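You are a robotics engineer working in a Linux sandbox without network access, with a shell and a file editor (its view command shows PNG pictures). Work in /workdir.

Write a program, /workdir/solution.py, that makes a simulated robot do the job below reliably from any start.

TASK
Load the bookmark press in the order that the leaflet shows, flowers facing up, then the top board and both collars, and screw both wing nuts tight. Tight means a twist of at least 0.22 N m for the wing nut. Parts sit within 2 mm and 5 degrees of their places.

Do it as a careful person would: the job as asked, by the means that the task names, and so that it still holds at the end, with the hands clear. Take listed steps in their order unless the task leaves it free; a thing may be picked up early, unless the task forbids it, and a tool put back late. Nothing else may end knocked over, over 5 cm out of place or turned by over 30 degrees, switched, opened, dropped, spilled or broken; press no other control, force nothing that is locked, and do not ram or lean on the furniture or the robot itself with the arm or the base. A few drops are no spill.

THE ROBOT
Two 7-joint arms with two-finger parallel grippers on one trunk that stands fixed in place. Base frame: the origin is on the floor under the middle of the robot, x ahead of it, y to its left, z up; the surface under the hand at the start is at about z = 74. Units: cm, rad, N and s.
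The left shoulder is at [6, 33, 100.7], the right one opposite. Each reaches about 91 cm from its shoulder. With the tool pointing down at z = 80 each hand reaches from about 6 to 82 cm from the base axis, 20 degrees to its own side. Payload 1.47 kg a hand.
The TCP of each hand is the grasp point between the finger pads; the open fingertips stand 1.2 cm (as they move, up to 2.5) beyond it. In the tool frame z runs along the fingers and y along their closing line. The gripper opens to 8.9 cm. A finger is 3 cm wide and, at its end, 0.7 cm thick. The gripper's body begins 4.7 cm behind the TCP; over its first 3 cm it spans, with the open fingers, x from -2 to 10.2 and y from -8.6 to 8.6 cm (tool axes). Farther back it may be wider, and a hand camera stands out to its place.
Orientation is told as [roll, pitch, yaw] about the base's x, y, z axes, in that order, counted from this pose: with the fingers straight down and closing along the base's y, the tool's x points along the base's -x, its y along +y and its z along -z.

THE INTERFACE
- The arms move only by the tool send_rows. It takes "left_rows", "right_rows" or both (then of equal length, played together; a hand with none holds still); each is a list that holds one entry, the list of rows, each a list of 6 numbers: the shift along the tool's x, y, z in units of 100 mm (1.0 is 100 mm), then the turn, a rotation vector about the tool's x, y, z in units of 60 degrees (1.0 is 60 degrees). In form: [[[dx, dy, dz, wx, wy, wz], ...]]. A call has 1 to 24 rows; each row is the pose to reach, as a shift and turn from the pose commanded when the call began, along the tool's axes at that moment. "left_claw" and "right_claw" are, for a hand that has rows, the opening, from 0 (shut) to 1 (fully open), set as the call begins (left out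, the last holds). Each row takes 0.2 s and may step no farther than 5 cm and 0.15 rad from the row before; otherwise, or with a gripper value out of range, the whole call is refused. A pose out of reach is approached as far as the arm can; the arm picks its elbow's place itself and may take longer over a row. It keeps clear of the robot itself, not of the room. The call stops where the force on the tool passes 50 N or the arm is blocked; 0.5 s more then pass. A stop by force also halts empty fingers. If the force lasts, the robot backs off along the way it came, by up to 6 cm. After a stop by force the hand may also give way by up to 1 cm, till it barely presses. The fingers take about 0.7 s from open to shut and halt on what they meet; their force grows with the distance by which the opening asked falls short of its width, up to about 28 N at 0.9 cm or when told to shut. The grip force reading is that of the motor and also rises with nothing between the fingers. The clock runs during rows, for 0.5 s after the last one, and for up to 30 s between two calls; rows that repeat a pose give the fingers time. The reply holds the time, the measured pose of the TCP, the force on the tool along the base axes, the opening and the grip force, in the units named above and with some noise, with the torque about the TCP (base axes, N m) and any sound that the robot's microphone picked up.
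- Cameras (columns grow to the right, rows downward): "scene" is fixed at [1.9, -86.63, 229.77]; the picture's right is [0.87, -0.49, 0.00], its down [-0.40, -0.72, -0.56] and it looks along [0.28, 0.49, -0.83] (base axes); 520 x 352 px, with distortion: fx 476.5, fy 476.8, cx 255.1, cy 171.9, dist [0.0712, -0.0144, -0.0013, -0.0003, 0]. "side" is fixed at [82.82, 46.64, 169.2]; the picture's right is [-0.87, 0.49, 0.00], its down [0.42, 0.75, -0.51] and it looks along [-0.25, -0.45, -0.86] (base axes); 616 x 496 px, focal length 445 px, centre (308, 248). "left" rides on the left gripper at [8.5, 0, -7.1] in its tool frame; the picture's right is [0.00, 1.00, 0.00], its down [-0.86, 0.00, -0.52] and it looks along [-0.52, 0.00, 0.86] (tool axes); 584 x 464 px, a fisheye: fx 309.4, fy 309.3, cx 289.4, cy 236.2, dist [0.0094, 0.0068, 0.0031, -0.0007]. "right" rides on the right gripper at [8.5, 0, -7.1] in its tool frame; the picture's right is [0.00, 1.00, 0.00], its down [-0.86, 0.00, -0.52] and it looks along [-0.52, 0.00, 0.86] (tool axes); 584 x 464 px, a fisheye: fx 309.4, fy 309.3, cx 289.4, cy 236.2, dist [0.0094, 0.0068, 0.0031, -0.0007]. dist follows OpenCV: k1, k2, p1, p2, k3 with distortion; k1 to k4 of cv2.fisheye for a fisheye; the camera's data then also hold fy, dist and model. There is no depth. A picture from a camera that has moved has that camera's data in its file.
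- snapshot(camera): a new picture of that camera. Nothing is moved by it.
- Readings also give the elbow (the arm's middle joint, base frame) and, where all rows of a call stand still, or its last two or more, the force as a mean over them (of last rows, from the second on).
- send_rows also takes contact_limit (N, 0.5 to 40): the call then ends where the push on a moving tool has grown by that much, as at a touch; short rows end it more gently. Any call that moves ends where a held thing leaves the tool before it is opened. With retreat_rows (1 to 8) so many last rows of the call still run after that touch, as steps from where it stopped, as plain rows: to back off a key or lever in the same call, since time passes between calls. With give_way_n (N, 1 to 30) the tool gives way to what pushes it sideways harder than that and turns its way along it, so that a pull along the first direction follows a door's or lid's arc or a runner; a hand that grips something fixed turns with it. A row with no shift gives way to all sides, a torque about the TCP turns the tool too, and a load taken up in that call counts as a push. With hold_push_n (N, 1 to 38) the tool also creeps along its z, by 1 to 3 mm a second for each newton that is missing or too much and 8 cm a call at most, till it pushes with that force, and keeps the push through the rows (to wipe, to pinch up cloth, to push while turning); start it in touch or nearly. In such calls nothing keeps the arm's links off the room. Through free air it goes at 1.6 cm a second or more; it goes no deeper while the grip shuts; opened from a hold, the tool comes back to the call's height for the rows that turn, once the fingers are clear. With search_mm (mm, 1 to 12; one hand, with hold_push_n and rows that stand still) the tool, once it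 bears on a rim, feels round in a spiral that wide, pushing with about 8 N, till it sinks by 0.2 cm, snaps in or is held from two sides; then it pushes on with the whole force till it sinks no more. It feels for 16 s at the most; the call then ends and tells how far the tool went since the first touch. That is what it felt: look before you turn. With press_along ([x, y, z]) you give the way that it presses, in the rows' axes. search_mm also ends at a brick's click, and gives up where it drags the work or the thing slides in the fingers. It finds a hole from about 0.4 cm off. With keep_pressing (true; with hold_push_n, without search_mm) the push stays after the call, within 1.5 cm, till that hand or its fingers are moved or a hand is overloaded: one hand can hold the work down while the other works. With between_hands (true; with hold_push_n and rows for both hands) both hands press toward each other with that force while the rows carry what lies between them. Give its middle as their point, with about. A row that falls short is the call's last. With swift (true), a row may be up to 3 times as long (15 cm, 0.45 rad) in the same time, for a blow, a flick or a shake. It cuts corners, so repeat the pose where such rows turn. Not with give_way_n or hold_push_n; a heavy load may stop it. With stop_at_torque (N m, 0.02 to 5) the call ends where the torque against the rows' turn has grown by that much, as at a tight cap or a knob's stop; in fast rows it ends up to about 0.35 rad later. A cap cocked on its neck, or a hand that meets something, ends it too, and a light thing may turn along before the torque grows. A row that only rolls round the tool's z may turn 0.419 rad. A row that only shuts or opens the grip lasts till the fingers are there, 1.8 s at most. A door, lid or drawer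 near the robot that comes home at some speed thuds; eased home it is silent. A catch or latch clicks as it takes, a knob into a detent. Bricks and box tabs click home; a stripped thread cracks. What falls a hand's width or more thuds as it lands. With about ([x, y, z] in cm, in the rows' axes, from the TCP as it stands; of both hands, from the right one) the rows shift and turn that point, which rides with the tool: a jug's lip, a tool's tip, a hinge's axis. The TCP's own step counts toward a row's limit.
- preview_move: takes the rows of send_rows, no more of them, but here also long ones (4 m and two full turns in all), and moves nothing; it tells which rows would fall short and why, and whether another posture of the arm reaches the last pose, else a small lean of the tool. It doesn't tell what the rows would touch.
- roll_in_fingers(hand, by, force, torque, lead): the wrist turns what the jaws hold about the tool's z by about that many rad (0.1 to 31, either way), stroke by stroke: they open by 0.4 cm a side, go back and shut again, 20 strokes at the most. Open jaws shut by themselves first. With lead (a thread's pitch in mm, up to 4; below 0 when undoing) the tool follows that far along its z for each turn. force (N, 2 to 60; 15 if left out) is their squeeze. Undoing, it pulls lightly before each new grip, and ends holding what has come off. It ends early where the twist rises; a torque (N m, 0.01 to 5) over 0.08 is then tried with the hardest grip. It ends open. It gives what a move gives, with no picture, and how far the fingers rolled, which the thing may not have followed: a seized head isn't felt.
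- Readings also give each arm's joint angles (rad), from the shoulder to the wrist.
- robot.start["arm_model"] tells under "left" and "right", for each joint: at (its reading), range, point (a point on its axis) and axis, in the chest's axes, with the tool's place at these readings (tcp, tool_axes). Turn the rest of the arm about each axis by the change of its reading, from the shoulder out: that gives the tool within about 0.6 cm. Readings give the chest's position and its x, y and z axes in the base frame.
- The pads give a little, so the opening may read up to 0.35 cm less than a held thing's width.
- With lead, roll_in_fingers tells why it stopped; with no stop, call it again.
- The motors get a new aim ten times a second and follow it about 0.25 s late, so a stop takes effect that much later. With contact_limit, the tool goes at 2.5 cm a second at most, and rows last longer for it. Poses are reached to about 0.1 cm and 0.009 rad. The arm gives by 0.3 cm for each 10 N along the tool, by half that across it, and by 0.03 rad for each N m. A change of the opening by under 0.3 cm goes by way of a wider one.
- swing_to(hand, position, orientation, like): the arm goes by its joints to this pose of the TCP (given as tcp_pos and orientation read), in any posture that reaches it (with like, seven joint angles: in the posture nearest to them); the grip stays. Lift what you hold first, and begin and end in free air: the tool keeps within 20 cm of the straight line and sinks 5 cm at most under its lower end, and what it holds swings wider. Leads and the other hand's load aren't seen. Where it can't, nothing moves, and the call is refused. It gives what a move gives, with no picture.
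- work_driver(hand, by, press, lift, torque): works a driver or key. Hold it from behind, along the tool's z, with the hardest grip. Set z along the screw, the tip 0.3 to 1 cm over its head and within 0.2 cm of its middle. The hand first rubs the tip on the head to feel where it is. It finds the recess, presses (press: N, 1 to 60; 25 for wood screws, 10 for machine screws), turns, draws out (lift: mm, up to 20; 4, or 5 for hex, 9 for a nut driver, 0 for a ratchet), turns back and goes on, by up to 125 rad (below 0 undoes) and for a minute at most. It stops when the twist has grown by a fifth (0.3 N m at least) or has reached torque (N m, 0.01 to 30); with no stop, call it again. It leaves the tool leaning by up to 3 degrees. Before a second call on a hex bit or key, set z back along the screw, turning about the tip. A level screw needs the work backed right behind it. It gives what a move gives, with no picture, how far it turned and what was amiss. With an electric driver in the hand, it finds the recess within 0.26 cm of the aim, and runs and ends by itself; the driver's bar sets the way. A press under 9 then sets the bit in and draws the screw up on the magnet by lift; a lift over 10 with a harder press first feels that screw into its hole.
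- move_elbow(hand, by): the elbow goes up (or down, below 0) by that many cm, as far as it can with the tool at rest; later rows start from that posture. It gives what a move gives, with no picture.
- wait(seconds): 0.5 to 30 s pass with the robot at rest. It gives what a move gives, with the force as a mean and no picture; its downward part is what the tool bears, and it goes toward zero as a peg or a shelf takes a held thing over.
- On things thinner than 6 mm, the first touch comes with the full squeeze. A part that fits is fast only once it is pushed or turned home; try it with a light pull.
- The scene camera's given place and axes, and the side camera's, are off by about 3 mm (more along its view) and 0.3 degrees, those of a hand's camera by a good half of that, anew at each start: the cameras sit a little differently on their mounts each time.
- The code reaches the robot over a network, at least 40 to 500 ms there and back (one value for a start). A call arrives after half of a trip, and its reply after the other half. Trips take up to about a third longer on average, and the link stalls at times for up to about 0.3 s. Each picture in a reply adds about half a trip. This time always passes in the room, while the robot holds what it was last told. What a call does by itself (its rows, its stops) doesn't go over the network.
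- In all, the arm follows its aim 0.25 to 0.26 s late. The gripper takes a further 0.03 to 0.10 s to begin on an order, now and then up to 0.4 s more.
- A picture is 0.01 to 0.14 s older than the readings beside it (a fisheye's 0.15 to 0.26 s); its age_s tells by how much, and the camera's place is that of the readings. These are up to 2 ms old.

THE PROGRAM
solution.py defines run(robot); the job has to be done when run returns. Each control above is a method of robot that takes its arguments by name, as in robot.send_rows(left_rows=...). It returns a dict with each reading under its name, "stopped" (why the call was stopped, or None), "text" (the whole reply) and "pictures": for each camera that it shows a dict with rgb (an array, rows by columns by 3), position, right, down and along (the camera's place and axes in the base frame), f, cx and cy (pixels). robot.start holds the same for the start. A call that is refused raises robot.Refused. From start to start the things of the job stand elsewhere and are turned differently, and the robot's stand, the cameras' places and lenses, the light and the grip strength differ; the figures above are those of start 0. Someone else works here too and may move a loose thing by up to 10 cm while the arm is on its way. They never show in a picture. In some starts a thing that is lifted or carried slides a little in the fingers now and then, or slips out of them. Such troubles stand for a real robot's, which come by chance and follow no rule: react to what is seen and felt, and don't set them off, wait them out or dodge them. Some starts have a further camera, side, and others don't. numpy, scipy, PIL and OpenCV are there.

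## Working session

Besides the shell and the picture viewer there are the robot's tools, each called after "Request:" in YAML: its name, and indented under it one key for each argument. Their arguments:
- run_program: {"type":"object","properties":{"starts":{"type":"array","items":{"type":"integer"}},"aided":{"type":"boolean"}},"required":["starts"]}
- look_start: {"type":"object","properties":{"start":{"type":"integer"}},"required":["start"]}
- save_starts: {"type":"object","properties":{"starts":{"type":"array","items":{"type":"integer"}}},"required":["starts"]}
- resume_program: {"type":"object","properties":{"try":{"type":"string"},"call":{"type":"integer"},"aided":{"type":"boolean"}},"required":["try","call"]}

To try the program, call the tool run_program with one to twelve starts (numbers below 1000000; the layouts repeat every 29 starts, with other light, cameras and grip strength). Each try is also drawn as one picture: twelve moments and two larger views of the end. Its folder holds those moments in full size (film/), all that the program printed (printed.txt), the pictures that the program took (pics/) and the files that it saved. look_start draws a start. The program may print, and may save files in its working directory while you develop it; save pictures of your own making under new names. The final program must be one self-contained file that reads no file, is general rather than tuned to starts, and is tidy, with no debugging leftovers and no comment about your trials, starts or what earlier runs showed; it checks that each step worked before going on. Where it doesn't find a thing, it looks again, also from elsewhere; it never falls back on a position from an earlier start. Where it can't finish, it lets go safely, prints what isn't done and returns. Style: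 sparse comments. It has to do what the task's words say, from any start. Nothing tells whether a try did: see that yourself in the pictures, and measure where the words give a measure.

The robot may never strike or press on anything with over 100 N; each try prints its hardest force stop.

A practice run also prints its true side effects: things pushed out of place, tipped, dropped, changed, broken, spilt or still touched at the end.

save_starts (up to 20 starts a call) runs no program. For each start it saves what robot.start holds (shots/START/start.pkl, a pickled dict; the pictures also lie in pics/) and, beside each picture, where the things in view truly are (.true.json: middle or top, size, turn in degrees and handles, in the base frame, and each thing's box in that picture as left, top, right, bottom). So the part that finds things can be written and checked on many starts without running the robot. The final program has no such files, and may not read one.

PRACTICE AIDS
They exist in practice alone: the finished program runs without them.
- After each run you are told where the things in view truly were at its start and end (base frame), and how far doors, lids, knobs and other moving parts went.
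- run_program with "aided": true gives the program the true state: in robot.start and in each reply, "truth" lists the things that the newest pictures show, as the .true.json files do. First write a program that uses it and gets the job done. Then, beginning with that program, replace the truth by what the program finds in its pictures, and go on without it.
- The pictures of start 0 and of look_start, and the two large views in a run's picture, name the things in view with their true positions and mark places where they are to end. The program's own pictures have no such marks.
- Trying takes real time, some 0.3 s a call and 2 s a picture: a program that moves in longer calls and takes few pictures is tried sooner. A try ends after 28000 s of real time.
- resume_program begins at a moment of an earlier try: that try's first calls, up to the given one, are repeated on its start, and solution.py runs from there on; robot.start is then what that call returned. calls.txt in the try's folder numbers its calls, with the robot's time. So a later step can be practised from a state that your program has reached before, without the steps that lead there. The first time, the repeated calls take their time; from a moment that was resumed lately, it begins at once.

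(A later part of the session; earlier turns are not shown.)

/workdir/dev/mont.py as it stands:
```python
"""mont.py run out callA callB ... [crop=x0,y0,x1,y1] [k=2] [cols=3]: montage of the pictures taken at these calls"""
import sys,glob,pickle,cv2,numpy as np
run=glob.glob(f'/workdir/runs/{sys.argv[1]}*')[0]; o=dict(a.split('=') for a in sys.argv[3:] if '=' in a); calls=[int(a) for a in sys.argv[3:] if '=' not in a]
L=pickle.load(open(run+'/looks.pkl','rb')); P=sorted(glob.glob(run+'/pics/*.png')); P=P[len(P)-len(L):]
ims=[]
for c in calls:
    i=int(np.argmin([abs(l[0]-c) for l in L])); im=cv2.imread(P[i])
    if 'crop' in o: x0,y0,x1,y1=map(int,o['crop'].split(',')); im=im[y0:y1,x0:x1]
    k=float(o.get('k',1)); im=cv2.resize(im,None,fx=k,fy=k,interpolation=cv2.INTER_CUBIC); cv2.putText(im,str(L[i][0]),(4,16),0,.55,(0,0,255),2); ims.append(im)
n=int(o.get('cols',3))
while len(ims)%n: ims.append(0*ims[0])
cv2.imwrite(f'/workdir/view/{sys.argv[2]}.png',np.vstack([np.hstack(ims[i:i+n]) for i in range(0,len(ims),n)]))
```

Request:
run_program:
  starts: [203,205,206,207,213,215,217,219,221,223,227,231]

```text
start 203: the program ran to its end; ended at 830 s after 364 calls; force stops 0; side effects: none; picture: runs/018_start203/film.png
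truly, at the start (base frame, cm): press base middle [45.9, 0.6, 77.6], turned -161.0 degrees; felt pad middle [66.6, 26.7, 75.4], turned -99.0 degrees; pink blotter middle [51.1, -30.3, 75.3], turned -81.0 degrees; corrugated card middle [50.4, 29.4, 75.4], turned -99.0 degrees; white blotter middle [58.5, 28.1, 75.3], turned -99.0 degrees; corrugated card middle [59.2, -29.0, 75.4], turned -81.0 degrees; blue blotter middle [43.0, -31.6, 75.3], turned -81.0 degrees; felt pad middle [67.3, -27.6, 75.4], turned -81.0 degrees; top board middle [74.7, 25.4, 75.8], turned -99.0 degrees; brass collar middle [88.3, 27.1, 74.5], turned -155.0 degrees; brass collar middle [60.9, -2.5, 74.5], turned 4.0 degrees; wing nut middle [77.2, 3.5, 75.0], turned 58.0 degrees; wing nut middle [71.4, 8.8, 75.0], turned -34.0 degrees; layer rest middle [62.5, 27.4, 74.6], turned -99.0 degrees; layer rest middle [55.1, -29.6, 74.6], turned -81.0 degrees
truly, at the end (base frame, cm): press base middle [45.9, 0.6, 77.6], turned -161.0 degrees; felt pad middle [45.9, 0.5, 78.0], turned -161.0 degrees; pink blotter middle [45.8, 0.5, 76.2], turned 19.0 degrees; corrugated card middle [45.8, 0.5, 77.2], turned -161.0 degrees; white blotter middle [45.9, 0.5, 76.9], turned -161.0 degrees; corrugated card middle [45.9, 0.6, 76.6], turned 19.0 degrees; blue blotter middle [46.0, 0.5, 77.6], turned 19.0 degrees; felt pad middle [45.9, 0.6, 75.8], turned 19.0 degrees; top board middle [46.0, 0.6, 78.8], turned -161.0 degrees; brass collar middle [88.3, 27.1, 74.5], turned -155.0 degrees; brass collar middle [60.9, -2.5, 74.5], turned 4.0 degrees; wing nut middle [77.2, 3.5, 75.0], turned 58.0 degrees; wing nut middle [71.4, 8.8, 75.0], turned -34.0 degrees; layer rest middle [55.1, -29.6, 74.6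], turned -81.0 degrees
Not done: collar, collar, nut, nut (test ends)

start 205: the program ran to its end; ended at 1386 s after 579 calls; force stops 0; side effects: none; picture: runs/018_start205/film.png
truly, at the start (base frame, cm): press base middle [64.1, -2.7, 77.6], turned -107.0 degrees; felt pad middle [64.8, 24.2, 75.4], turned -87.0 degrees; pink blotter middle [59.8, -31.7, 75.3], turned -82.0 degrees; corrugated card middle [48.5, 23.4, 75.4], turned -87.0 degrees; white blotter middle [56.6, 23.8, 75.3], turned -87.0 degrees; corrugated card middle [67.9, -30.5, 75.4], turned -82.0 degrees; blue blotter middle [51.7, -32.8, 75.3], turned -82.0 degrees; felt pad middle [76.0, -29.4, 75.4], turned -82.0 degrees; top board middle [73.0, 24.7, 75.8], turned -87.0 degrees; brass collar middle [48.8, 7.0, 74.5], turned 128.0 degrees; brass collar middle [48.2, -12.3, 74.5], turned -104.0 degrees; wing nut middle [79.9, -8.2, 75.0], turned 11.0 degrees; wing nut middle [46.5, -1.9, 75.0], turned 33.0 degrees; layer rest middle [63.9, -31.1, 74.6], turned -82.0 degrees; layer rest middle [60.7, 24.0, 74.6], turned -87.0 degrees
truly, at the end (base frame, cm): press base middle [64.4, -2.9, 77.6], turned -108.0 degrees; felt pad middle [64.4, -3.0, 75.8], turned -108.0 degrees; pink blotter middle [64.4, -3.0, 76.2], turned -108.0 degrees; corrugated card middle [64.3, -2.9, 77.2], turned -109.0 degrees; white blotter middle [64.4, -2.9, 76.9], turned -108.0 degrees; corrugated card middle [64.5, -3.1, 76.6], turned -108.0 degrees; blue blotter middle [64.4, -2.9, 77.6], turned 71.0 degrees; felt pad middle [64.4, -2.9, 78.0], turned 72.0 degrees; top board middle [64.4, -2.9, 78.8], turned -108.0 degrees; brass collar middle [48.8, 7.0, 74.5],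 turned 128.0 degrees; brass collar middle [48.2, -12.3, 74.5], turned -104.0 degrees; wing nut middle [79.9, -8.2, 75.0], turned 11.0 degrees; wing nut middle [46.5, -1.9, 75.0], turned 33.0 degrees
Not done: collar, collar, nut, nut (test ends)

start 206: the program ran to its end; ended at 436 s after 218 calls; force stops 0; side effects: none; picture: runs/018_start206/film.png
truly, at the start (base frame, cm): press base middle [37.5, 16.4, 77.6], turned 162.0 degrees; felt pad middle [55.2, 38.7, 75.4], turned -111.0 degrees; pink blotter middle [48.1, -10.5, 75.3], turned -80.0 degrees; corrugated card middle [39.8, 44.6, 75.4], turned -111.0 degrees; white blotter middle [47.5, 41.7, 75.3], turned -111.0 degrees; corrugated card middle [56.2, -9.2, 75.4], turned -80.0 degrees; blue blotter middle [40.1, -11.9, 75.3], turned -80.0 degrees; felt pad middle [64.3, -7.8, 75.4], turned -80.0 degrees; top board middle [62.8, 35.8, 75.8], turned -111.0 degrees; brass collar middle [65.1, 13.4, 74.5], turned 87.0 degrees; brass collar middle [62.1, 9.3, 74.5], turned -58.0 degrees; wing nut middle [70.1, 10.8, 75.0], turned 47.0 degrees; wing nut middle [72.4, -5.4, 75.0], turned 82.0 degrees; layer rest middle [52.2, -9.8, 74.6], turned -80.0 degrees; layer rest middle [51.3, 40.2, 74.6], turned -111.0 degrees
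truly, at the end (base frame, cm): press base middle [37.5, 16.4, 77.6], turned 162.0 degrees; felt pad middle [37.5, 16.4, 78.0], turned 162.0 degrees; pink blotter middle [37.5, 16.3, 76.2], turned 162.0 degrees; corrugated card middle [37.6, 16.4, 77.2], turned 162.0 degrees; white blotter middle [37.4, 16.4, 76.9], turned 162.0 degrees; corrugated card middle [37.6, 16.4, 76.6], turned -18.0 degrees; blue blotter middle [37.6, 16.3, 77.6], turned -18.0 degrees; felt pad middle [37.5, 16.4, 75.8], turned 162.0 degrees; top board middle [37.5, 16.4, 78.8], turned 162.0 degrees; brass collar middle [65.1, 13.4, 74.5], turned 87.0 degrees; brass collar middle [62.1, 9.3, 74.5], turned -58.0 degrees; wing nut middle [70.1, 10.8, 75.0], turned 47.0 degrees; wing nut middle [72.4, -5.4, 75.0], turned 82.0 degrees; layer rest middle [51.3, 40.2, 74.6], turned -111.0 degrees
Not done: collar, collar, nut, nut (test ends)

start 207: the program ran to its end; ended at 858 s after 375 calls; force stops 0; side effects: none; picture: runs/018_start207/film.png
truly, at the start (base frame, cm): press base middle [45.7, 11.3, 77.6], turned 179.0 degrees; felt pad middle [59.4, 37.1, 75.4], turned -90.0 degrees; pink blotter middle [46.3, -20.9, 75.3], turned -104.0 degrees; corrugated card middle [43.0, 37.0, 75.4], turned -90.0 degrees; white blotter middle [51.2, 37.1, 75.3], turned -90.0 degrees; corrugated card middle [54.3, -22.9, 75.4], turned -104.0 degrees; blue blotter middle [38.4, -18.9, 75.3], turned -104.0 degrees; felt pad middle [62.3, -24.9, 75.4], turned -104.0 degrees; top board middle [67.6, 37.1, 75.8], turned -90.0 degrees; brass collar middle [77.8, 27.6, 74.5], turned 76.0 degrees; brass collar middle [62.3, 2.7, 74.5], turned 87.0 degrees; wing nut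 middle [75.6, 8.6, 75.0], turned -165.0 degrees; wing nut middle [71.5, 2.9, 75.0], turned 103.0 degrees; layer rest middle [55.3, 37.1, 74.6], turned -90.0 degrees; layer rest middle [50.3, -21.9, 74.6], turned -104.0 degrees
truly, at the end (base frame, cm): press base middle [45.6, 11.3, 77.6], turned 179.0 degrees; felt pad middle [45.7, 11.3, 78.0], turned 179.0 degrees; pink blotter middle [45.8, 11.2, 76.2], turned 179.0 degrees; corrugated card middle [45.6, 11.2, 77.2], turned 179.0 degrees; white blotter middle [45.7, 11.2, 76.9], turned 179.0 degrees; corrugated card middle [45.6, 11.2, 76.6], turned 179.0 degrees; blue blotter middle [45.8, 11.2, 77.6], turned 179.0 degrees; felt pad middle [45.6, 11.3, 75.8], turned 179.0 degrees; top board middle [45.6, 11.2, 78.8], turned 179.0 degrees; brass collar middle [77.8, 27.6, 74.5], turned 76.0 degrees; brass collar middle [62.3, 2.7, 74.5], turned 87.0 degrees; wing nut middle [75.6, 8.6, 75.0], turned -165.0 degrees; wing nut middle [71.5, 2.9, 75.0], turned 103.0 degrees; layer rest middle [55.3, 37.1, 74.6], turned -90.0 degrees; layer rest middle [50.3, -21.9, 74.6], turned -104.0 degrees
Not done: collar, collar, nut, nut (test ends)

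start 213: the program ran to its end; ended at 503 s after 246 calls; force stops 0; side effects: none; picture: runs/018_start213/film.png
truly, at the start (base frame, cm): press base middle [55.2, 10.4, 77.6], turned -173.0 degrees; felt pad middle [60.4, 33.4, 75.4], turned -90.0 degrees; pink blotter middle [50.7, -24.0, 75.3], turned -85.0 degrees; corrugated card middle [44.0, 33.4, 75.4], turned -90.0 degrees; white blotter middle [52.2, 33.4, 75.3], turned -90.0 degrees; corrugated card middle [58.8, -23.3, 75.4], turned -85.0 degrees; blue blotter middle [42.5, -24.8, 75.3], turned -85.0 degrees; felt pad middle [67.0, -22.5, 75.4], turned -85.0 degrees; top board middle [79.7, 39.4, 74.6], turned 133.0 degrees; brass collar middle [43.7, -5.6, 74.5], turned 5.0 degrees; brass collar middle [34.8, 6.1, 74.5], turned 121.0 degrees; wing nut middle [52.4, 18.7, 75.0], turned -4.0 degrees; wing nut middle [59.4, -7.3, 75.0], turned 176.0 degrees; layer rest middle [54.8, -23.6, 74.6], turned -85.0 degrees; layer rest middle [56.3, 33.4, 74.6], turned -90.0 degrees
truly, at the end (base frame, cm): press base middle [55.2, 10.4, 77.6], turned -173.0 degrees; felt pad middle [55.2, 10.5, 77.7], turned -173.0 degrees; pink blotter middle [55.2, 10.3, 76.2], turned -173.0 degrees; corrugated card middle [55.2, 10.4, 76.6], turned -173.0 degrees; white blotter middle [55.1, 10.4, 76.9], turned -173.0 degrees; corrugated card middle [55.2, 10.3, 77.2], turned -173.0 degrees; blue blotter middle [54.4, 4.8, 75.0], turned -172.0 degrees; felt pad middle [55.1, 10.3, 75.8], turned -173.0 degrees; top board middle [55.3, 10.3, 78.5], turned -173.0 degrees; brass collar middle [43.7, -5.6, 74.5], turned 5.0 degrees; brass collar middle [34.8, 6.1, 74.5], turned 121.0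 degrees; wing nut middle [52.4, 18.7, 75.0], turned -4.0 degrees; wing nut middle [59.4, -7.3, 75.0], turned 176.0 degrees; layer rest middle [56.3, 33.4, 74.6], turned -90.0 degrees
Not done: collar, collar, nut, nut (test ends)

start 215: the program ran to its end; ended at 341 s after 120 calls; force stops 0; side effects: none; picture: runs/018_start215/film.png
truly, at the start (base frame, cm): press base middle [53.4, -1.4, 77.6], turned 96.0 degrees; felt pad middle [60.1, 26.4, 75.4], turned -102.0 degrees; pink blotter middle [50.9, -32.4, 75.3], turned -110.0 degrees; corrugated card middle [44.1, 30.0, 75.4], turned -102.0 degrees; white blotter middle [52.1, 28.2, 75.3], turned -102.0 degrees; corrugated card middle [58.6, -35.2, 75.4], turned -110.0 degrees; blue blotter middle [43.2, -29.6, 75.3], turned -110.0 degrees; felt pad middle [66.3, -38.0, 75.4], turned -110.0 degrees; top board middle [84.5, 31.1, 74.6], turned 124.0 degrees; brass collar middle [84.5, -31.0, 74.5], turned 29.0 degrees; brass collar middle [71.0, -19.0, 74.5], turned 69.0 degrees; wing nut middle [62.9, -3.4, 75.0], turned -20.0 degrees; wing nut middle [43.9, 1.7, 75.0], turned 135.0 degrees; layer rest middle [56.1, 27.3, 74.6], turned -102.0 degrees; layer rest middle [54.8, -33.8, 74.6], turned -110.0 degrees
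truly, at the end (base frame, cm): press base middle [53.4, -1.4, 77.6], turned 96.0 degrees; felt pad middle [60.1, 26.4, 75.4], turned -102.0 degrees; pink blotter middle [49.1, -13.8, 74.1], turned -81.0 degrees; corrugated card middle [44.1, 30.0, 75.4], turned -102.0 degrees; white blotter middle [52.1, 28.2, 75.3], turned -102.0 degrees; corrugated card middle [58.6, -35.4, 75.4], turned -109.0 degrees; blue blotter middle [43.1, -29.9, 75.3], turned -109.0 degrees; felt pad middle [53.5, -1.4, 75.8], turned -84.0 degrees; top board middle [84.5, 31.1, 74.6], turned 124.0 degrees; brass collar middle [84.5, -31.0, 74.5], turned 29.0 degrees; brass collar middle [71.0, -19.0, 74.5], turned 69.0 degrees; wing nut middle [62.9, -3.4, 75.0], turned -20.0 degrees; wing nut middle [43.9, 1.7, 75.0], turned 135.0 degrees; layer rest middle [54.7, -34.1, 74.6], turned -109.0 degrees; layer rest middle [56.1, 27.3, 74.6], turned -102.0 degrees
Not done: pink, card, white, card, blue, felt, board, collar, collar, nut, nut (the pink lies where no grip gets it)

start 217: the program ran to its end; ended at 493 s after 200 calls; force stops 0; side effects: none; picture: runs/018_start217/film.png
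truly, at the start (base frame, cm): press base middle [46.8, -13.2, 77.6], turned 9.0 degrees; felt pad middle [65.0, 22.9, 75.4], turned -86.0 degrees; pink blotter middle [55.6, -30.4, 75.3], turned -93.0 degrees; corrugated card middle [48.7, 21.7, 75.4], turned -86.0 degrees; white blotter middle [56.8, 22.3, 75.3], turned -86.0 degrees; corrugated card middle [63.8, -30.9, 75.4], turned -93.0 degrees; blue blotter middle [47.4, -30.0, 75.3], turned -93.0 degrees; felt pad middle [72.0, -31.3, 75.4], turned -93.0 degrees; top board middle [86.5, 26.4, 74.9], turned 177.0 degrees; brass collar middle [57.3, 8.8, 74.5], turned 47.0 degrees; brass collar middle [58.8, -5.6, 74.5], turned -87.0 degrees; wing nut middle [70.3, 0.9, 75.0], turned 31.0 degrees; wing nut middle [41.9, 0.7, 75.0], turned 69.0 degrees; layer rest middle [60.9, 22.6, 74.6], turned -86.0 degrees; layer rest middle [59.7, -30.7, 74.6], turned -93.0 degrees
truly, at the end (base frame, cm): press base middle [46.7, -13.2, 77.6], turned 9.0 degrees; felt pad middle [46.6, -13.4, 78.0], turned 9.0 degrees; pink blotter middle [46.8, -13.3, 76.2], turned -171.0 degrees; corrugated card middle [46.7, -13.3, 77.2], turned 9.0 degrees; white blotter middle [46.7, -13.3, 76.9], turned 9.0 degrees; corrugated card middle [46.7, -13.3, 76.6], turned -171.0 degrees; blue blotter middle [46.7, -13.2, 77.6], turned -171.0 degrees; felt pad middle [46.7, -13.2, 75.8], turned -171.0 degrees; top board middle [46.8, -13.2, 78.8], turned -171.0 degrees; brass collar middle [57.3, 8.8, 74.5], turned 47.0 degrees; brass collar middle [58.8, -5.6, 74.5], turned -87.0 degrees; wing nut middle [70.3, 0.9, 75.0], turned 31.0 degrees; wing nut middle [41.9, 0.7, 75.0], turned 69.0 degrees
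Not done: collar, collar, nut, nut (test ends)

start 219: the program ran to its end; ended at 782 s after 323 calls; force stops 0; side effects: none; picture: runs/018_start219/film.png
truly, at the start (base frame, cm): press base middle [43.9, 1.4, 77.6], turned -24.0 degrees; felt pad middle [59.5, 22.5, 75.4], turned -102.0 degrees; pink blotter middle [54.6, -26.6, 75.3], turned -82.0 degrees; corrugated card middle [43.5, 25.9, 75.4], turned -102.0 degrees; white blotter middle [51.5, 24.2, 75.3], turned -102.0 degrees; corrugated card middle [62.7, -25.5, 75.4], turned -82.0 degrees; blue blotter middle [46.5, -27.7, 75.3], turned -82.0 degrees; felt pad middle [70.9, -24.4, 75.4], turned -82.0 degrees; top board middle [81.0, 32.4, 74.6], turned 138.0 degrees; brass collar middle [76.3, 14.0, 74.5], turned -36.0 degrees; brass collar middle [66.9, -5.0, 74.5], turned -143.0 degrees; wing nut middle [50.9, -9.5, 75.0], turned 56.0 degrees; wing nut middle [59.1, -0.2, 75.0], turned 173.0 degrees; layer rest middle [55.5, 23.3, 74.6], turned -102.0 degrees; layer rest middle [58.7, -26.1, 74.6], turned -82.0 degrees
truly, at the end (base frame, cm): press base middle [43.9, 1.4, 77.6], turned -24.0 degrees; felt pad middle [43.8, 1.3, 78.0], turned 156.0 degrees; pink blotter middle [44.0, 1.4, 76.2], turned -24.0 degrees; corrugated card middle [44.0, 1.4, 76.6], turned 156.0 degrees; white blotter middle [44.0, 1.3, 76.9], turned 156.0 degrees; corrugated card middle [44.0, 1.4, 77.2], turned -24.0 degrees; blue blotter middle [43.9, 1.3, 77.6], turned -24.0 degrees; felt pad middle [44.0, 1.5, 75.8], turned -24.0 degrees; top board middle [43.9, 1.4, 78.8], turned 156.0 degrees; brass collar middle [76.3, 14.0, 74.5], turned -36.0 degrees; brass collar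 middle [67.3, -5.6, 74.5], turned -144.0 degrees; wing nut middle [50.9, -9.5, 75.0], turned 56.0 degrees; wing nut middle [67.1, -4.0, 75.0], turned -134.0 degrees
Not done: collar, collar, nut, nut (test ends)

start 221: the program ran to its end; ended at 999 s after 415 calls; force stops 0; side effects: none; picture: runs/018_start221/film.png
truly, at the start (base frame, cm): press base middle [50.0, -0.5, 77.6], turned 10.0 degrees; felt pad middle [61.2, 27.8, 75.4], turned -80.0 degrees; pink blotter middle [46.4, -30.7, 75.3], turned -81.0 degrees; corrugated card middle [45.0, 25.0, 75.4], turned -80.0 degrees; white blotter middle [53.1, 26.4, 75.3], turned -80.0 degrees; corrugated card middle [54.5, -29.4, 75.4], turned -81.0 degrees; blue blotter middle [38.3, -31.9, 75.3], turned -81.0 degrees; felt pad middle [62.6, -28.2, 75.4], turned -81.0 degrees; top board middle [82.0, 36.0, 74.9], turned 38.0 degrees; brass collar middle [72.1, 12.4, 74.5], turned -137.0 degrees; brass collar middle [69.0, -3.2, 74.5], turned 36.0 degrees; wing nut middle [53.4, 11.1, 75.0], turned -23.0 degrees; wing nut middle [70.8, -13.5, 75.0], turned 122.0 degrees; layer rest middle [50.4, -30.0, 74.6], turned -81.0 degrees; layer rest middle [57.1, 27.1, 74.6], turned -80.0 degrees
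truly, at the end (base frame, cm): 
Not done: board, collar, collar, nut, nut (no board is to be seen)

start 223: the program ran to its end; ended at 411 s after 196 calls; force stops 0; side effects: none; picture: runs/018_start223/film.png
truly, at the start (base frame, cm): press base middle [55.1, -4.6, 77.6], turned -91.0 degrees; felt pad middle [63.6, 25.2, 75.4], turned -81.0 degrees; pink blotter middle [47.2, -34.1, 75.3], turned -102.0 degrees; corrugated card middle [47.4, 22.7, 75.4], turned -81.0 degrees; white blotter middle [55.5, 23.9, 75.3], turned -81.0 degrees; corrugated card middle [55.2, -35.9, 75.4], turned -102.0 degrees; blue blotter middle [39.2, -32.4, 75.3], turned -102.0 degrees; felt pad middle [63.2, -37.6, 75.4], turned -102.0 degrees; top board middle [75.3, 30.0, 75.8], turned -86.0 degrees; brass collar middle [65.0, 3.0, 74.5], turned -159.0 degrees; brass collar middle [62.5, 7.1, 74.5], turned 79.0 degrees; wing nut middle [47.7, 2.8, 75.0], turned -114.0 degrees; wing nut middle [74.9, 11.8, 75.0], turned 99.0 degrees; layer rest middle [59.6, 24.5, 74.6], turned -81.0 degrees; layer rest middle [51.2, -35.0, 74.6], turned -102.0 degrees
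truly, at the end (base frame, cm): press base middle [55.1, -4.6, 77.6], turned -91.0 degrees; felt pad middle [63.6, 25.2, 75.4], turned -81.0 degrees; pink blotter middle [55.0, -4.7, 76.2], turned 89.0 degrees; corrugated card middle [47.4, 22.7, 75.4], turned -81.0 degrees; white blotter middle [55.3, 0.6, 80.3], turned -89.0 degrees; corrugated card middle [55.1, -4.6, 76.6], turned -91.0 degrees; blue blotter middle [39.2, -32.4, 75.3], turned -102.0 degrees; felt pad middle [55.1, -4.4, 75.8], turned -91.0 degrees; top board middle [75.3, 30.0, 75.8], turned -86.0 degrees; brass collar middle [65.0, 3.0, 74.5], turned -159.0 degrees; brass collar middle [62.5, 7.1, 74.5], turned 79.0 degrees; wing nut middle [47.7, 2.8, 75.0], turned -114.0 degrees; wing nut middle [74.9, 11.8, 75.0], turned 99.0 degrees; layer rest middle [51.2, -35.0, 74.6], turned -102.0 degrees
Not done: white, card, blue, felt, board, collar, collar, nut, nut (no white is to be seen)

start 227: the program ran to its end; ended at 1366 s after 557 calls; force stops 0; side effects: none; picture: runs/018_start227/film.png
truly, at the start (base frame, cm): press base middle [51.0, 2.6, 77.6], turned 180.0 degrees; felt pad middle [66.6, 21.9, 75.4], turned -96.0 degrees; pink blotter middle [51.5, -38.9, 75.3], turned -77.0 degrees; corrugated card middle [50.3, 23.8, 75.4], turned -96.0 degrees; white blotter middle [58.4, 22.9, 75.3], turned -96.0 degrees; corrugated card middle [59.5, -37.0, 75.4], turned -77.0 degrees; blue blotter middle [43.5, -40.7, 75.3], turned -77.0 degrees; felt pad middle [67.5, -35.2, 75.4], turned -77.0 degrees; top board middle [74.7, 21.0, 75.8], turned -96.0 degrees; brass collar middle [68.3, -1.4, 74.5], turned -36.0 degrees; brass collar middle [62.2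, -7.9, 74.5], turned 72.0 degrees; wing nut middle [57.1, -7.1, 75.0], turned -152.0 degrees; wing nut middle [49.1, -16.4, 75.0], turned -115.0 degrees; layer rest middle [55.5, -37.9, 74.6], turned -77.0 degrees; layer rest middle [62.5, 22.4, 74.6], turned -96.0 degrees
truly, at the end (base frame, cm): press base middle [50.5, 0.0, 77.6], turned 170.0 degrees; felt pad middle [50.6, 0.1, 78.0], turned -10.0 degrees; pink blotter middle [50.5, 0.1, 76.2], turned -10.0 degrees; corrugated card middle [50.4, 0.2, 77.2], turned -10.0 degrees; white blotter middle [50.4, 0.2, 76.9], turned 170.0 degrees; corrugated card middle [50.4, 0.0, 76.6], turned -10.0 degrees; blue blotter middle [50.6, 0.1, 77.6], turned -10.0 degrees; felt pad middle [50.4, 0.2, 75.8], turned -10.0 degrees; top board middle [50.6, -0.1, 78.8], turned -9.0 degrees; brass collar middle [68.3, -1.4, 74.5], turned -36.0 degrees; brass collar middle [62.2, -7.9, 74.5], turned 72.0 degrees; wing nut middle [57.1, -7.1, 75.0], turned -154.0 degrees; wing nut middle [49.1, -16.4, 75.0], turned -115.0 degrees; layer rest middle [55.5, -37.9, 74.6], turned -77.0 degrees
Not done: collar, collar, nut, nut (test ends)

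start 231: the program ran to its end; ended at 777 s after 337 calls; force stops 0; side effects: none; picture: runs/018_start231/film.png
truly, at the start (base frame, cm): press base middle [61.3, 3.3, 77.6], turned -71.0 degrees; felt pad middle [63.9, 32.4, 75.4], turned -76.0 degrees; pink blotter middle [58.1, -29.9, 75.3], turned -87.0 degrees; corrugated card middle [48.0, 28.4, 75.4], turned -76.0 degrees; white blotter middle [55.9, 30.4, 75.3], turned -76.0 degrees; corrugated card middle [66.3, -29.5, 75.4], turned -87.0 degrees; blue blotter middle [49.9, -30.3, 75.3], turned -87.0 degrees; felt pad middle [74.5, -29.1, 75.4], turned -87.0 degrees; top board middle [83.1, 36.6, 74.6], turned 112.0 degrees; brass collar middle [42.8, 2.5, 74.5], turned 173.0 degrees; brass collar middle [50.2, -6.2, 74.5], turned -80.0 degrees; wing nut middle [78.1, -14.7, 75.0], turned 126.0 degrees; wing nut middle [47.9, -0.4, 75.0], turned -118.0 degrees; layer rest middle [59.9, 31.4, 74.6], turned -76.0 degrees
truly, at the end (base frame, cm): press base middle [61.3, 3.3, 77.6], turned -71.0 degrees; felt pad middle [63.9, 32.4, 75.4], turned -76.0 degrees; pink blotter middle [53.4, 3.4, 74.1], turned -71.0 degrees; corrugated card middle [48.0, 28.4, 75.4], turned -76.0 degrees; white blotter middle [55.9, 30.4, 75.3], turned -76.0 degrees; corrugated card middle [66.3, -29.5, 75.4], turned -87.0 degrees; blue blotter middle [49.9, -30.3, 75.3], turned -87.0 degrees; felt pad middle [61.4, 3.5, 75.8], turned -71.0 degrees; top board middle [83.1, 36.6, 74.6], turned 112.0 degrees; brass collar middle [42.8, 2.5, 74.5], turned 173.0 degrees; brass collar middle [50.2, -6.2, 74.5], turned -80.0 degrees; wing nut middle [78.1, -14.6, 75.0], turned 125.0 degrees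; wing nut middle [47.9, -0.4, 75.0], turned -118.0 degrees
Not done: pink, card, white, card, blue, felt, board, collar, collar, nut, nut (the pink could not be gripped)
```

```bash
cd /workdir; for s in 203 205 206 207 213 215 217 219 221 223 227 231; do echo == $s; grep -E "INJECT|shove|drag|caught|searched|fetch.*False|held thing left|UNREACH" runs/018_start$s/log.txt | sed -e 's/np.float64//g; s/array//g' | python -c "
import sys,re
for l in sys.stdin:
    l=re.sub(r'(\d\.\d)\d+',r'\1',l); l=re.sub(r' +',' ',l); print(l[:135].rstrip())" | head -28; done > /tmp/o.txt; wc /tmp/o.txt; sed -n '/== 213/,/== 217/p;/== 221/,/== 227/p;/== 231/,$p' /tmp/o.txt
```

```text
  208  2558 13965 /tmp/o.txt
== 213
[72] INJECT card [55.5 6.3 83.5] base [-0.1 -3.9 9.5] yaw 0.1
[85] searched card [(([44.0 , 33.4, 75.2 ]), (0.0), 3.5), (([56.2, 5.7, 75.1]), (0.4), (0.9))]
[85] shove card [56.2 5.7 75.1] 0.4 10.0 -1.0 0.0 -1.5 left [66.2 6.9 74. ]
[96] searched card [(([44.0 , 33.4, 75.2 ]), (0.0), 3.5), (([52.9, 0.5 , 73.9]), (0.0), (0.9))]
[120] INJECT white [54.3 18.0 83.6] base [0.1 7.7 9.6] yaw 0.4
[128] searched white [(([54.3, 17.6, 76.3 ]), (0.0), (0.9))]
[143] caught -0.0 [ 0.0 -0.0 0.0] [-0. 0.0 -0. ]
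[179] INJECT blue [53.7 6.6 83.6 ] base [-1.8 -3.4 9.6 ] yaw 0.1
[192] INJECT felt [57.0 18.0 83.7] base [2.6 7.5 9.7] yaw 0.4
[200] searched felt [(([57.1 , 18.0 , 76.1]), (0.2), (0.9))]
== 215
[54] INJECT pink [52.8 -9.2 83.5] base [-7.6 1.2 9.5] yaw -0.1
[62] searched pink [(([49.8, -9.6, 75.1]), (0.4), (0.9))]
[62] shove pink [49.8 -9.6 75.1] 0.4 4.0 1.0 0.0 1.5 left [ 50.5 -13.6 74. ]
[82] searched pink [(([ 49.1, -13.9, 74.7]), (0.3), (0.9))]
[82] drag pink [ 49.1 -13.9 74.7] 0.3 0.0 12.0 2.7 6.5 0 0.0 left [41.2 -8.1 74. ] 2.1
[100] searched pink [(([ 49.1, -13.9 , 74.8 ]), (0.3), (0.9))]
[100] fetch pink [ 49.1 -13.9 74.8 ] right False cost 4.7 skew 0.2 [-2.1 -0.4 1.8]
[109] mv r 4 [ 49.2 -16.0 76.9] err [-0.0 0.0 0.2] op 0.0 F [-0.3 -0.2 -1.5] Tz 0.0 sag 0.1 J7 -1.7 {right_claw:0.0} stopped in row 3 (
[111] fetch pink [ 49.2 -13.9 74.7 ] right False cost 4.5 skew -0.4 [-0.0 -0.1 2.1 ]
== 217
== 221
[40] INJECT felt [51.5 -3.9 83.7] base [ 0.9 -3.6 9.7] yaw -0.1
[52] searched felt [(([61.1, 27.7, 75.1]), (0.0), 6.9), (([51.8, -3.8, 75.3]), (0.2), (0.9))]
[112] mv l 13 [52.7 23.4 85.6] err [ 1.9 16.2 0.1 ] op 0.0 F [-0.5 -0.5 0.3] Tz -0.0 sag 0.1 J7 -1.1 stopped in row 6 (left hand): the
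[119] searched white [(([52.6, 25.2, 75.2]), (0.0), (0.9))]
[142] INJECT card [49.2 3.0 83.6] base [-0.1 3.6 9.6] yaw -0.2
[155] searched card [(([49.9, 5.8, 73.9]), (0.0), (0.9))]
[155] shove card [49.9 5.8 73.9] 0.0 10.0 -1.0 0.0 1.5 right [59.7 7.9 74. ]
[173] searched card [(([51.4, 6.0, 73.9]), (0.0), (0.9))]
[173] shove card [51.4 6.0 73.9] 0.0 10.0 1.0 0.0 1.5 left [41.6 4.0 74. ]
[190] searched card [(([45.8, 4.8 , 73.9]), (0.0), (0.9))]
[190] shove card [45.8 4.8 73.9] 0.0 10.0 -1.0 0.0 1.5 right [55.5 6.8 74. ]
[209] searched card [(([49.4, 5.6, 73.9]), (0.0), (0.9))]
[209] drag card [49.4 5.6 73.9] 0.0 -6.0 3.0 2.7 0.0 0 0.0 left [40.8 5.6 74. ] 0.1
[222] searched card [(([44.6, 5.5, 73.9 ]), (0.0), (0.9))]
[222] drag card [44.6 5.5 73.9 ] 0.0 0.0 3.0 2.7 -6.5 0 0.0 left [41.9 6.0 74. ] 0.1
[238] searched card [(([42.1, 6.4, 73.9 ]), (0.0), (0.9))]
[262] mv r 17 [ 44.0 -15.9 85.6] err [-3.7 -9.8 0.0] op 0.0 F [-0.4 0.3 0. ] Tz -0.0 sag 0.0 J7 1.0 stopped in row 13 (right hand): the
[269] searched blue [(([ 41.2, -23.8, 75.1 ]), (0.1), (1.0))]
[298] INJECT felt [52.7 6.5 83.5] base [3.8 6.5 9.5] yaw -0.3
[306] searched felt [(([53.4, 7.3, 73.9]), (0.0), (0.9))]
[306] fetch felt [53.4 7.3 73.9] left False cost 1.6 skew 0.0 [ 4.5 -0. 2.2]
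[346] INJECT board [52.5 2.4 83.0] base [3.0 2.5 9.0] yaw 0.0
[355] searched board [(([51.2, 7.0, 74.1]), (0.0), (1.0))]
[412] searched board []
== 223
[54] mv r 16 [ 48.7 -28.2 85.4] err [ -4.9 -18.0 -0.0] op 0.0 F [-0.4 2. 0.7] Tz -0.0 sag 0.0 J7 -1.2 stopped in row 8 (right hand): th
[61] searched pink [(([ 50.1, -29.8, 75.1]), (0.1), (1.0))]
[112] INJECT card [ 55.0 -10.4 83.5] base [-5.7 -0.0 9.5] yaw -0.0
[120] searched card [(([47.4, 22.6, 75.2]), (0.0), 3.8), (([ 55.0, -10.3, 80.1]), (0.3), (0.9))]
[148] INJECT white [55.1 1.0 83.8] base [5.6 0.0 9.8] yaw 0.0
[193] searched white []
== 227
== 231
[39] INJECT felt [64.3 -3.8 83.7] base [-7.8 -0.4 9.7] yaw -0.0
[47] searched felt [(([63.8, 32.4, 75.2]), (0.0), 4.9), (([66.9 , -2.3, 75.2]), (0.4), (0.9))]
[47] shove felt [66.9 -2.3 75.2] 0.4 7.0 1.0 -2.1 -1.5 left [69.3 -8.9 74. ]
[65] searched felt [(([63.8, 32.4, 75.2]), (0.0), 4.9), (([69.1, -8.2, 75.2]), (0.4), (0.9))]
[65] drag felt [69.1 -8.2 75.2] 0.4 0.0 5.0 0.0 6.5 0.3 0.0 right [72.2 -8.5 74. ] 1.6
[81] searched felt [(([63.8, 32.4, 75.2]), (0.0), 4.9), (([69.1, -8.2, 75.2]), (0.4), (0.9))]
[81] fetch felt [69.1 -8.2 75.2] right False cost 4.3 skew 0.0 [0. 0.8 1.0]
[91] fetch felt [69.1 -8.2 75.3] right False cost 4.3 skew 0.0 [0. 0.8 1.0]
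[102] searched felt [(([63.8, 32.4, 75.2]), (0.0), 4.9), (([72.1, -7.1, 73.9]), (6.3e-05), (0.9))]
[125] INJECT pink [60.6 -2.4 83.6] base [-5.2 2.5 9.6] yaw -0.0
[134] searched pink [(([59.2, -2.5, 75.2]), (0.5), (0.9))]
[134] shove pink [59.2 -2.5 75.2] 0.5 4.0 -1.0 0.0 3.1 right [57.8 1.2 74. ]
[152] searched pink [(([56.5, 1.0, 74.8]), (0.3), (0.9))]
[152] shove pink [56.5 1.0 74.8] 0.3 10.0 1.0 0.0 1.5 left [59.8 -8.3 74. ]
[170] searched pink [(([56.8, -0.6, 74. ]), (0.0), (0.9))]
[170] shove pink [56.8 -0.6 74. ] 0.0 7.0 -1.0 0.0 1.5 left [54.5 6.0 74. ]
[186] searched pink [(([56.2, 1.2, 73.9]), (0.0), (0.9))]
[186] drag pink [56.2 1.2 73.9] 0.0 0.0 3.0 2.7 0.0 0 0.5 left [53.4 2.3 74. ] 1.9
[202] searched pink [(([54.1, 1.7, 73.9]), (0.0), (1.0))]
[212] shove pink [54.1 1.8 73.9 ] 0.0 10.0 1.0 0.0 1.5 left [57.4 -7.6 74. ]
[231] searched pink [(([55.1, -0.4, 73.9]), (0.0), (1.0))]
[231] shove pink [55.1 -0.4 73.9] 0.0 7.0 -1.0 0.0 1.5 left [52.8 6.1 74. ]
[249] searched pink [(([53.6, 4.0, 73.9]), (0.0), (1.0))]
[249] shove pink [53.6 4.0 73.9] 0.0 10.0 1.0 0.0 1.5 left [56.9 -5.4 74. ]
[267] searched pink [(([54.3, 2.1, 73.9]), (0.0), (1.0))]
[267] drag pink [54.3 2.1 73.9] 0.0 0.0 3.0 1.9 0.0 0 0.5 left [53.1 4.8 74. ] 1.8
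[284] searched pink [(([53.3, 3.4, 74.0]), (0.0), (1.0))]
```

```bash
cd /workdir && sed -n '/^\[179\] INJECT/,/^\[186\]/p' runs/018_start213/log.txt | cut -c1-200; echo; sed -n '/^\[100\] searched/,$p' runs/018_start215/log.txt | cut -c1-200; echo; sed -n '/^\[355\] searched/,/^\[37[0-9]\]/p' runs/018_start221/log.txt | cut -c1-200; python dev/mont.py 018_start213 a 183 185 187; python dev/mont.py 018_start215 b 100 102 113;  python dev/mont.py 018_start221 c 355 358 372; python dev/mont.py 018_start223 d 152 154 157; python -c "
import cv2,numpy as np
cv2.imwrite('view/a.png',np.vstack([cv2.imread(f'view/{n}.png') for n in 'abcd']))"
```

```text
[179] INJECT blue [53.739  6.632 83.66 ] base [-1.873 -3.486  9.66 ] yaw 0.164
[180]  mv r 2 [55.2  10.41 85.61] err [ 0.   -0.02  0.07] op 8.83 F [ 0.3  0.4 -0.8] Tz 0.01 sag 0.56 J7 0.32 {right_claw:0.993} 
[181]  mv r 4 [55.15 10.48 85.67] err [-0.05  0.06  0.12] op 0.00 F [ 0.2 -0.1 -1.2] Tz -0.01 sag 0.56 J7 0.32 {right_claw:0.000} 
[181] LOST blue [55.15 10.48 85.67]
[182]  mv r 2 [55.11 10.33 85.92] err [-0.06  0.01  0.12] op 8.89 F [-0.3 -0.3  0.4] Tz 0.00 sag 0.57 J7 0.32 {right_claw:1.000} 
[183] lid blue [ 0.061 -0.062  0.002] 0.004 {0:0.938 1:0.000 2:1.000 3:1.000 4:0.500 5:0.417} None
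[183] tip [ 0.111 -0.063 -0.   ] 0.431 0.900
[183] studs [[ 0.104 -0.036 -0.   ] [ 0.104 -0.075 -0.   ]] {0:1.000 1:0.938}
[183] fetch felt [60.442 33.388 75.198] left True cost 0.000 skew 0.000 [0.    0.    1.885]
[184]  mv r 21 [ 27.02 -46.01 102.09] err [ 0.02 -0.01  0.09] op 8.89 F [ 0.4  0.9 -0.3] Tz 0.02 sag 1.13 J7 0.84 {right_claw:1.000} 
[185]  mv l 16 [60.53 33.4  82.01] err [ 0.09  0.01 -0.07] op 8.88 F [-0.6  0.6  0.9] Tz 0.03 sag 0.13 J7 1.46 {left_claw:1.000} 
[186] seen felt [60.452 33.3   75.196] [ 0.009 -0.089 -0.002] dyaw 0.003 tilt 0.000 {0:0.969 1:1.000 2:0.938 3:0.357 4:0.833 5:1.000}

[100] searched pink [(array([ 49.181, -13.95 ,  74.8  ]), np.float64(0.334009419489011), np.float64(0.9682539682539684))]
[100] fetch pink [ 49.181 -13.95   74.8  ] right False cost 4.720 skew 0.200 [-2.182 -0.429  1.845]
[101]  mv r 24 [ 49.21 -16.07  81.7 ] err [0.02 0.07 0.01] op 8.89 F [-0.1  0.6 -0.6] Tz 0.01 sag 0.10 J7 -1.67 {right_claw:1.000} 
[102]  mv r 1 [ 49.21 -16.07  81.71] err [0.02 0.07 0.02] op 8.89 F [-0.1  0.5  0.4] Tz 0.00 sag 0.09 J7 -1.66 {right_claw:1.000} 
[104]  mv r 8 [ 44.18 -16.64  85.68] err [-0.04 -0.08 -0.02] op 8.89 F [-0.5  0.4 -0.3] Tz 0.03 sag 0.05 J7 -1.45 {right_claw:1.000} 
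[106]  mv r 8 [ 49.23 -16.2   81.74] err [ 0.03 -0.09  0.04] op 8.89 F [0.2 0.2 0.7] Tz -0.02 sag 0.09 J7 -1.68 {right_claw:1.000} 
[106] seen pink [ 49.229 -13.93   74.77 ] [ 0.048  0.02  -0.03 ] dyaw -0.004 tilt 0.310 {0:1.000 1:0.929 2:0.839 4:0.917 5:1.000}
[107]  mv r 9 [ 49.28 -16.13  78.14] err [ 0.01 -0.02 -0.03] op 7.36 F [-0.1 -0.4  0. ] Tz 0.00 sag 0.12 J7 -1.74 {right_claw:0.825} 
[108]  mv r 5 [ 49.25 -16.12  76.74] err [-0.02 -0.01  0.07] op 7.36 F [-0.1  0.1  0.6] Tz -0.01 sag 0.14 J7 -1.77 {contact_limit:4.000} 
[109]  mv r 4 [ 49.22 -16.09  76.95] err [-0.05  0.02  0.26] op 0.00 F [-0.3 -0.2 -1.5] Tz 0.00 sag 0.14 J7 -1.75 {right_claw:0.000} stopped in row 3 (right hand): the held thing left the tool; the co
[110]  mv r 4 [ 49.23 -16.05  76.94] err [ 0.01  0.04 -0.01] op 7.32 F [-0.5 -0.1  0. ] Tz 0.01 sag 0.14 J7 -1.75 {right_claw:0.825} 
[111]  mv r 8 [ 49.22 -16.08  81.63] err [-0.05  0.03 -0.04] op 7.32 F [ 0.  -0.4 -0.7] Tz 0.01 sag 0.08 J7 -1.65  
[111] fetch pink [ 49.229 -13.93   74.77 ] right False cost 4.580 skew -0.400 [-0.094 -0.154  2.19 ]
[112]  mv r 24 [ 48.81 -14.51  83.18] err [-0.04  0.04  0.02] op 8.91 F [ 0.2  0.5 -0.8] Tz 0.05 sag 0.13 J7 1.37 {right_claw:1.000} 
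[113]  mv r 15 [ 48.74 -13.98  81.97] err [0.02 0.08 0.07] op 8.91 F [ 0.4  0.1 -0.2] Tz -0.02 sag 0.24 J7 2.25 {right_claw:1.000} 
[115]  mv r 8 [ 43.79 -14.59  85.88] err [ 0.03  0.04 -0.05] op 8.91 F [ 0.4 -0.6 -0.8] Tz 0.01 sag 0.22 J7 2.84 {right_claw:1.000} 
[117]  mv r 8 [ 48.7  -14.01  81.92] err [-0.03  0.02 -0.01] op 8.91 F [ 0.4 -0.5 -0.2] Tz 0.00 sag 0.28 J7 2.19 {right_claw:1.000} 
[117] seen pink [ 49.171 -13.82   73.949] [-0.058  0.11  -0.821] dyaw 0.073 tilt 0.016 {0:1.000 1:1.000 2:0.786 3:1.000 4:1.000 5:1.000}
[118]  mv r 4 [ 48.69 -14.01  81.92] err [-0.03  0.01 -0.01] op 8.91 F [0.2 0.3 0.8] Tz 0.02 sag 0.28 J7 2.19 {right_claw:1.000} 
[119]  mv r 7 [ 48.72 -14.07  85.96] err [ 0.   -0.05  0.03] op 8.91 F [-0.3 -0.2 -0.9] Tz 0.00 sag 0.16 J7 2.33  
[120]  mv r 18 [ 26.97 -45.96 102.04] err [-0.03  0.04  0.04] op 8.91 F [-0.1  0.1  0.3] Tz 0.01 sag 1.41 J7 1.02 {right_claw:1.000} 

[355] searched board [(array([51.244,  7.048, 74.117]), np.float64(0.02662304116644031), np.float64(1.0))]
[355] fetch board [51.244  7.048 74.117] right True cost 1.760 skew 0.000 [-2.3    0.     3.085]
[356]  mv r 12 [49.04  6.57 82.18] err [ 0.06 -0.05 -0.02] op 8.89 F [-0.6 -0.6  0.5] Tz -0.03 sag 0.27 J7 0.78 {right_claw:1.000} 
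[358]  mv r 8 [49.76  1.67 86.16] err [ 0.01  0.01 -0.03] op 8.89 F [-0.8  0.4 -0.8] Tz 0.00 sag 0.20 J7 0.66 {right_claw:1.000} 
[360]  mv r 8 [49.06  6.57 82.19] err [ 0.06 -0.03 -0.  ] op 8.89 F [0.4 0.6 0.5] Tz -0.02 sag 0.26 J7 0.77 {right_claw:1.000} 
[360] seen board [51.249  7.062 74.079] [ 0.005  0.014 -0.038] dyaw -0.002 tilt 0.028 {0:0.968 1:1.000 2:1.000 4:1.000 5:1.000}
[361]  mv r 8 [49.    6.66 79.53] err [ 0.03  0.02 -0.02] op 6.59 F [-0.3  0.1 -0.1] Tz -0.01 sag 0.27 J7 0.79 {right_claw:0.745} 
[362]  mv r 7 [48.93  6.57 77.38] err [-0.04 -0.07  0.23] op 6.59 F [-0.1 -0.1  0.6] Tz 0.01 sag 0.26 J7 0.81 {contact_limit:4.000} stopped in row 7 (right hand): the force on the tool changed by as m
[363]  mv r 4 [49.03  6.6  77.63] err [ 0.07 -0.02  0.26] op 0.00 F [ 0.3 -1.1  4.9] Tz 0.00 sag 0.28 J7 0.81 {right_claw:0.000} 
[364]  mv r 4 [48.98  6.6  77.6 ] err [ 0.02 -0.02  0.23] op 6.63 F [-0.2  0.1 -0.1] Tz 0.00 sag 0.28 J7 0.81 {right_claw:0.745} 
[365]  mv r 8 [48.95  6.6  82.14] err [-0.02 -0.04 -0.01] op 6.63 F [ 0.7 -0.4  0.4] Tz 0.00 sag 0.24 J7 0.78  
[365] fetch board [51.249  7.062 74.079] right True cost 1.760 skew 0.000 [-2.3    0.     3.085]
[366]  mv r 2 [48.94  6.64 82.18] err [-0.03  0.    0.03] op 8.87 F [-0.2 -0.2 -0.3] Tz -0.01 sag 0.27 J7 0.77 {right_claw:1.000} 
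[368]  mv r 8 [49.55  1.65 86.2 ] err [-0.04 -0.03  0.03] op 8.87 F [-0.2  0.5  0.6] Tz 0.01 sag 0.21 J7 0.66 {right_claw:1.000} 
[370]  mv r 8 [48.97  6.64 82.15] err [ 0.01  0.   -0.02] op 8.87 F [-0.3 -0.2  0. ] Tz 0.00 sag 0.26 J7 0.77 {right_claw:1.000} 
```

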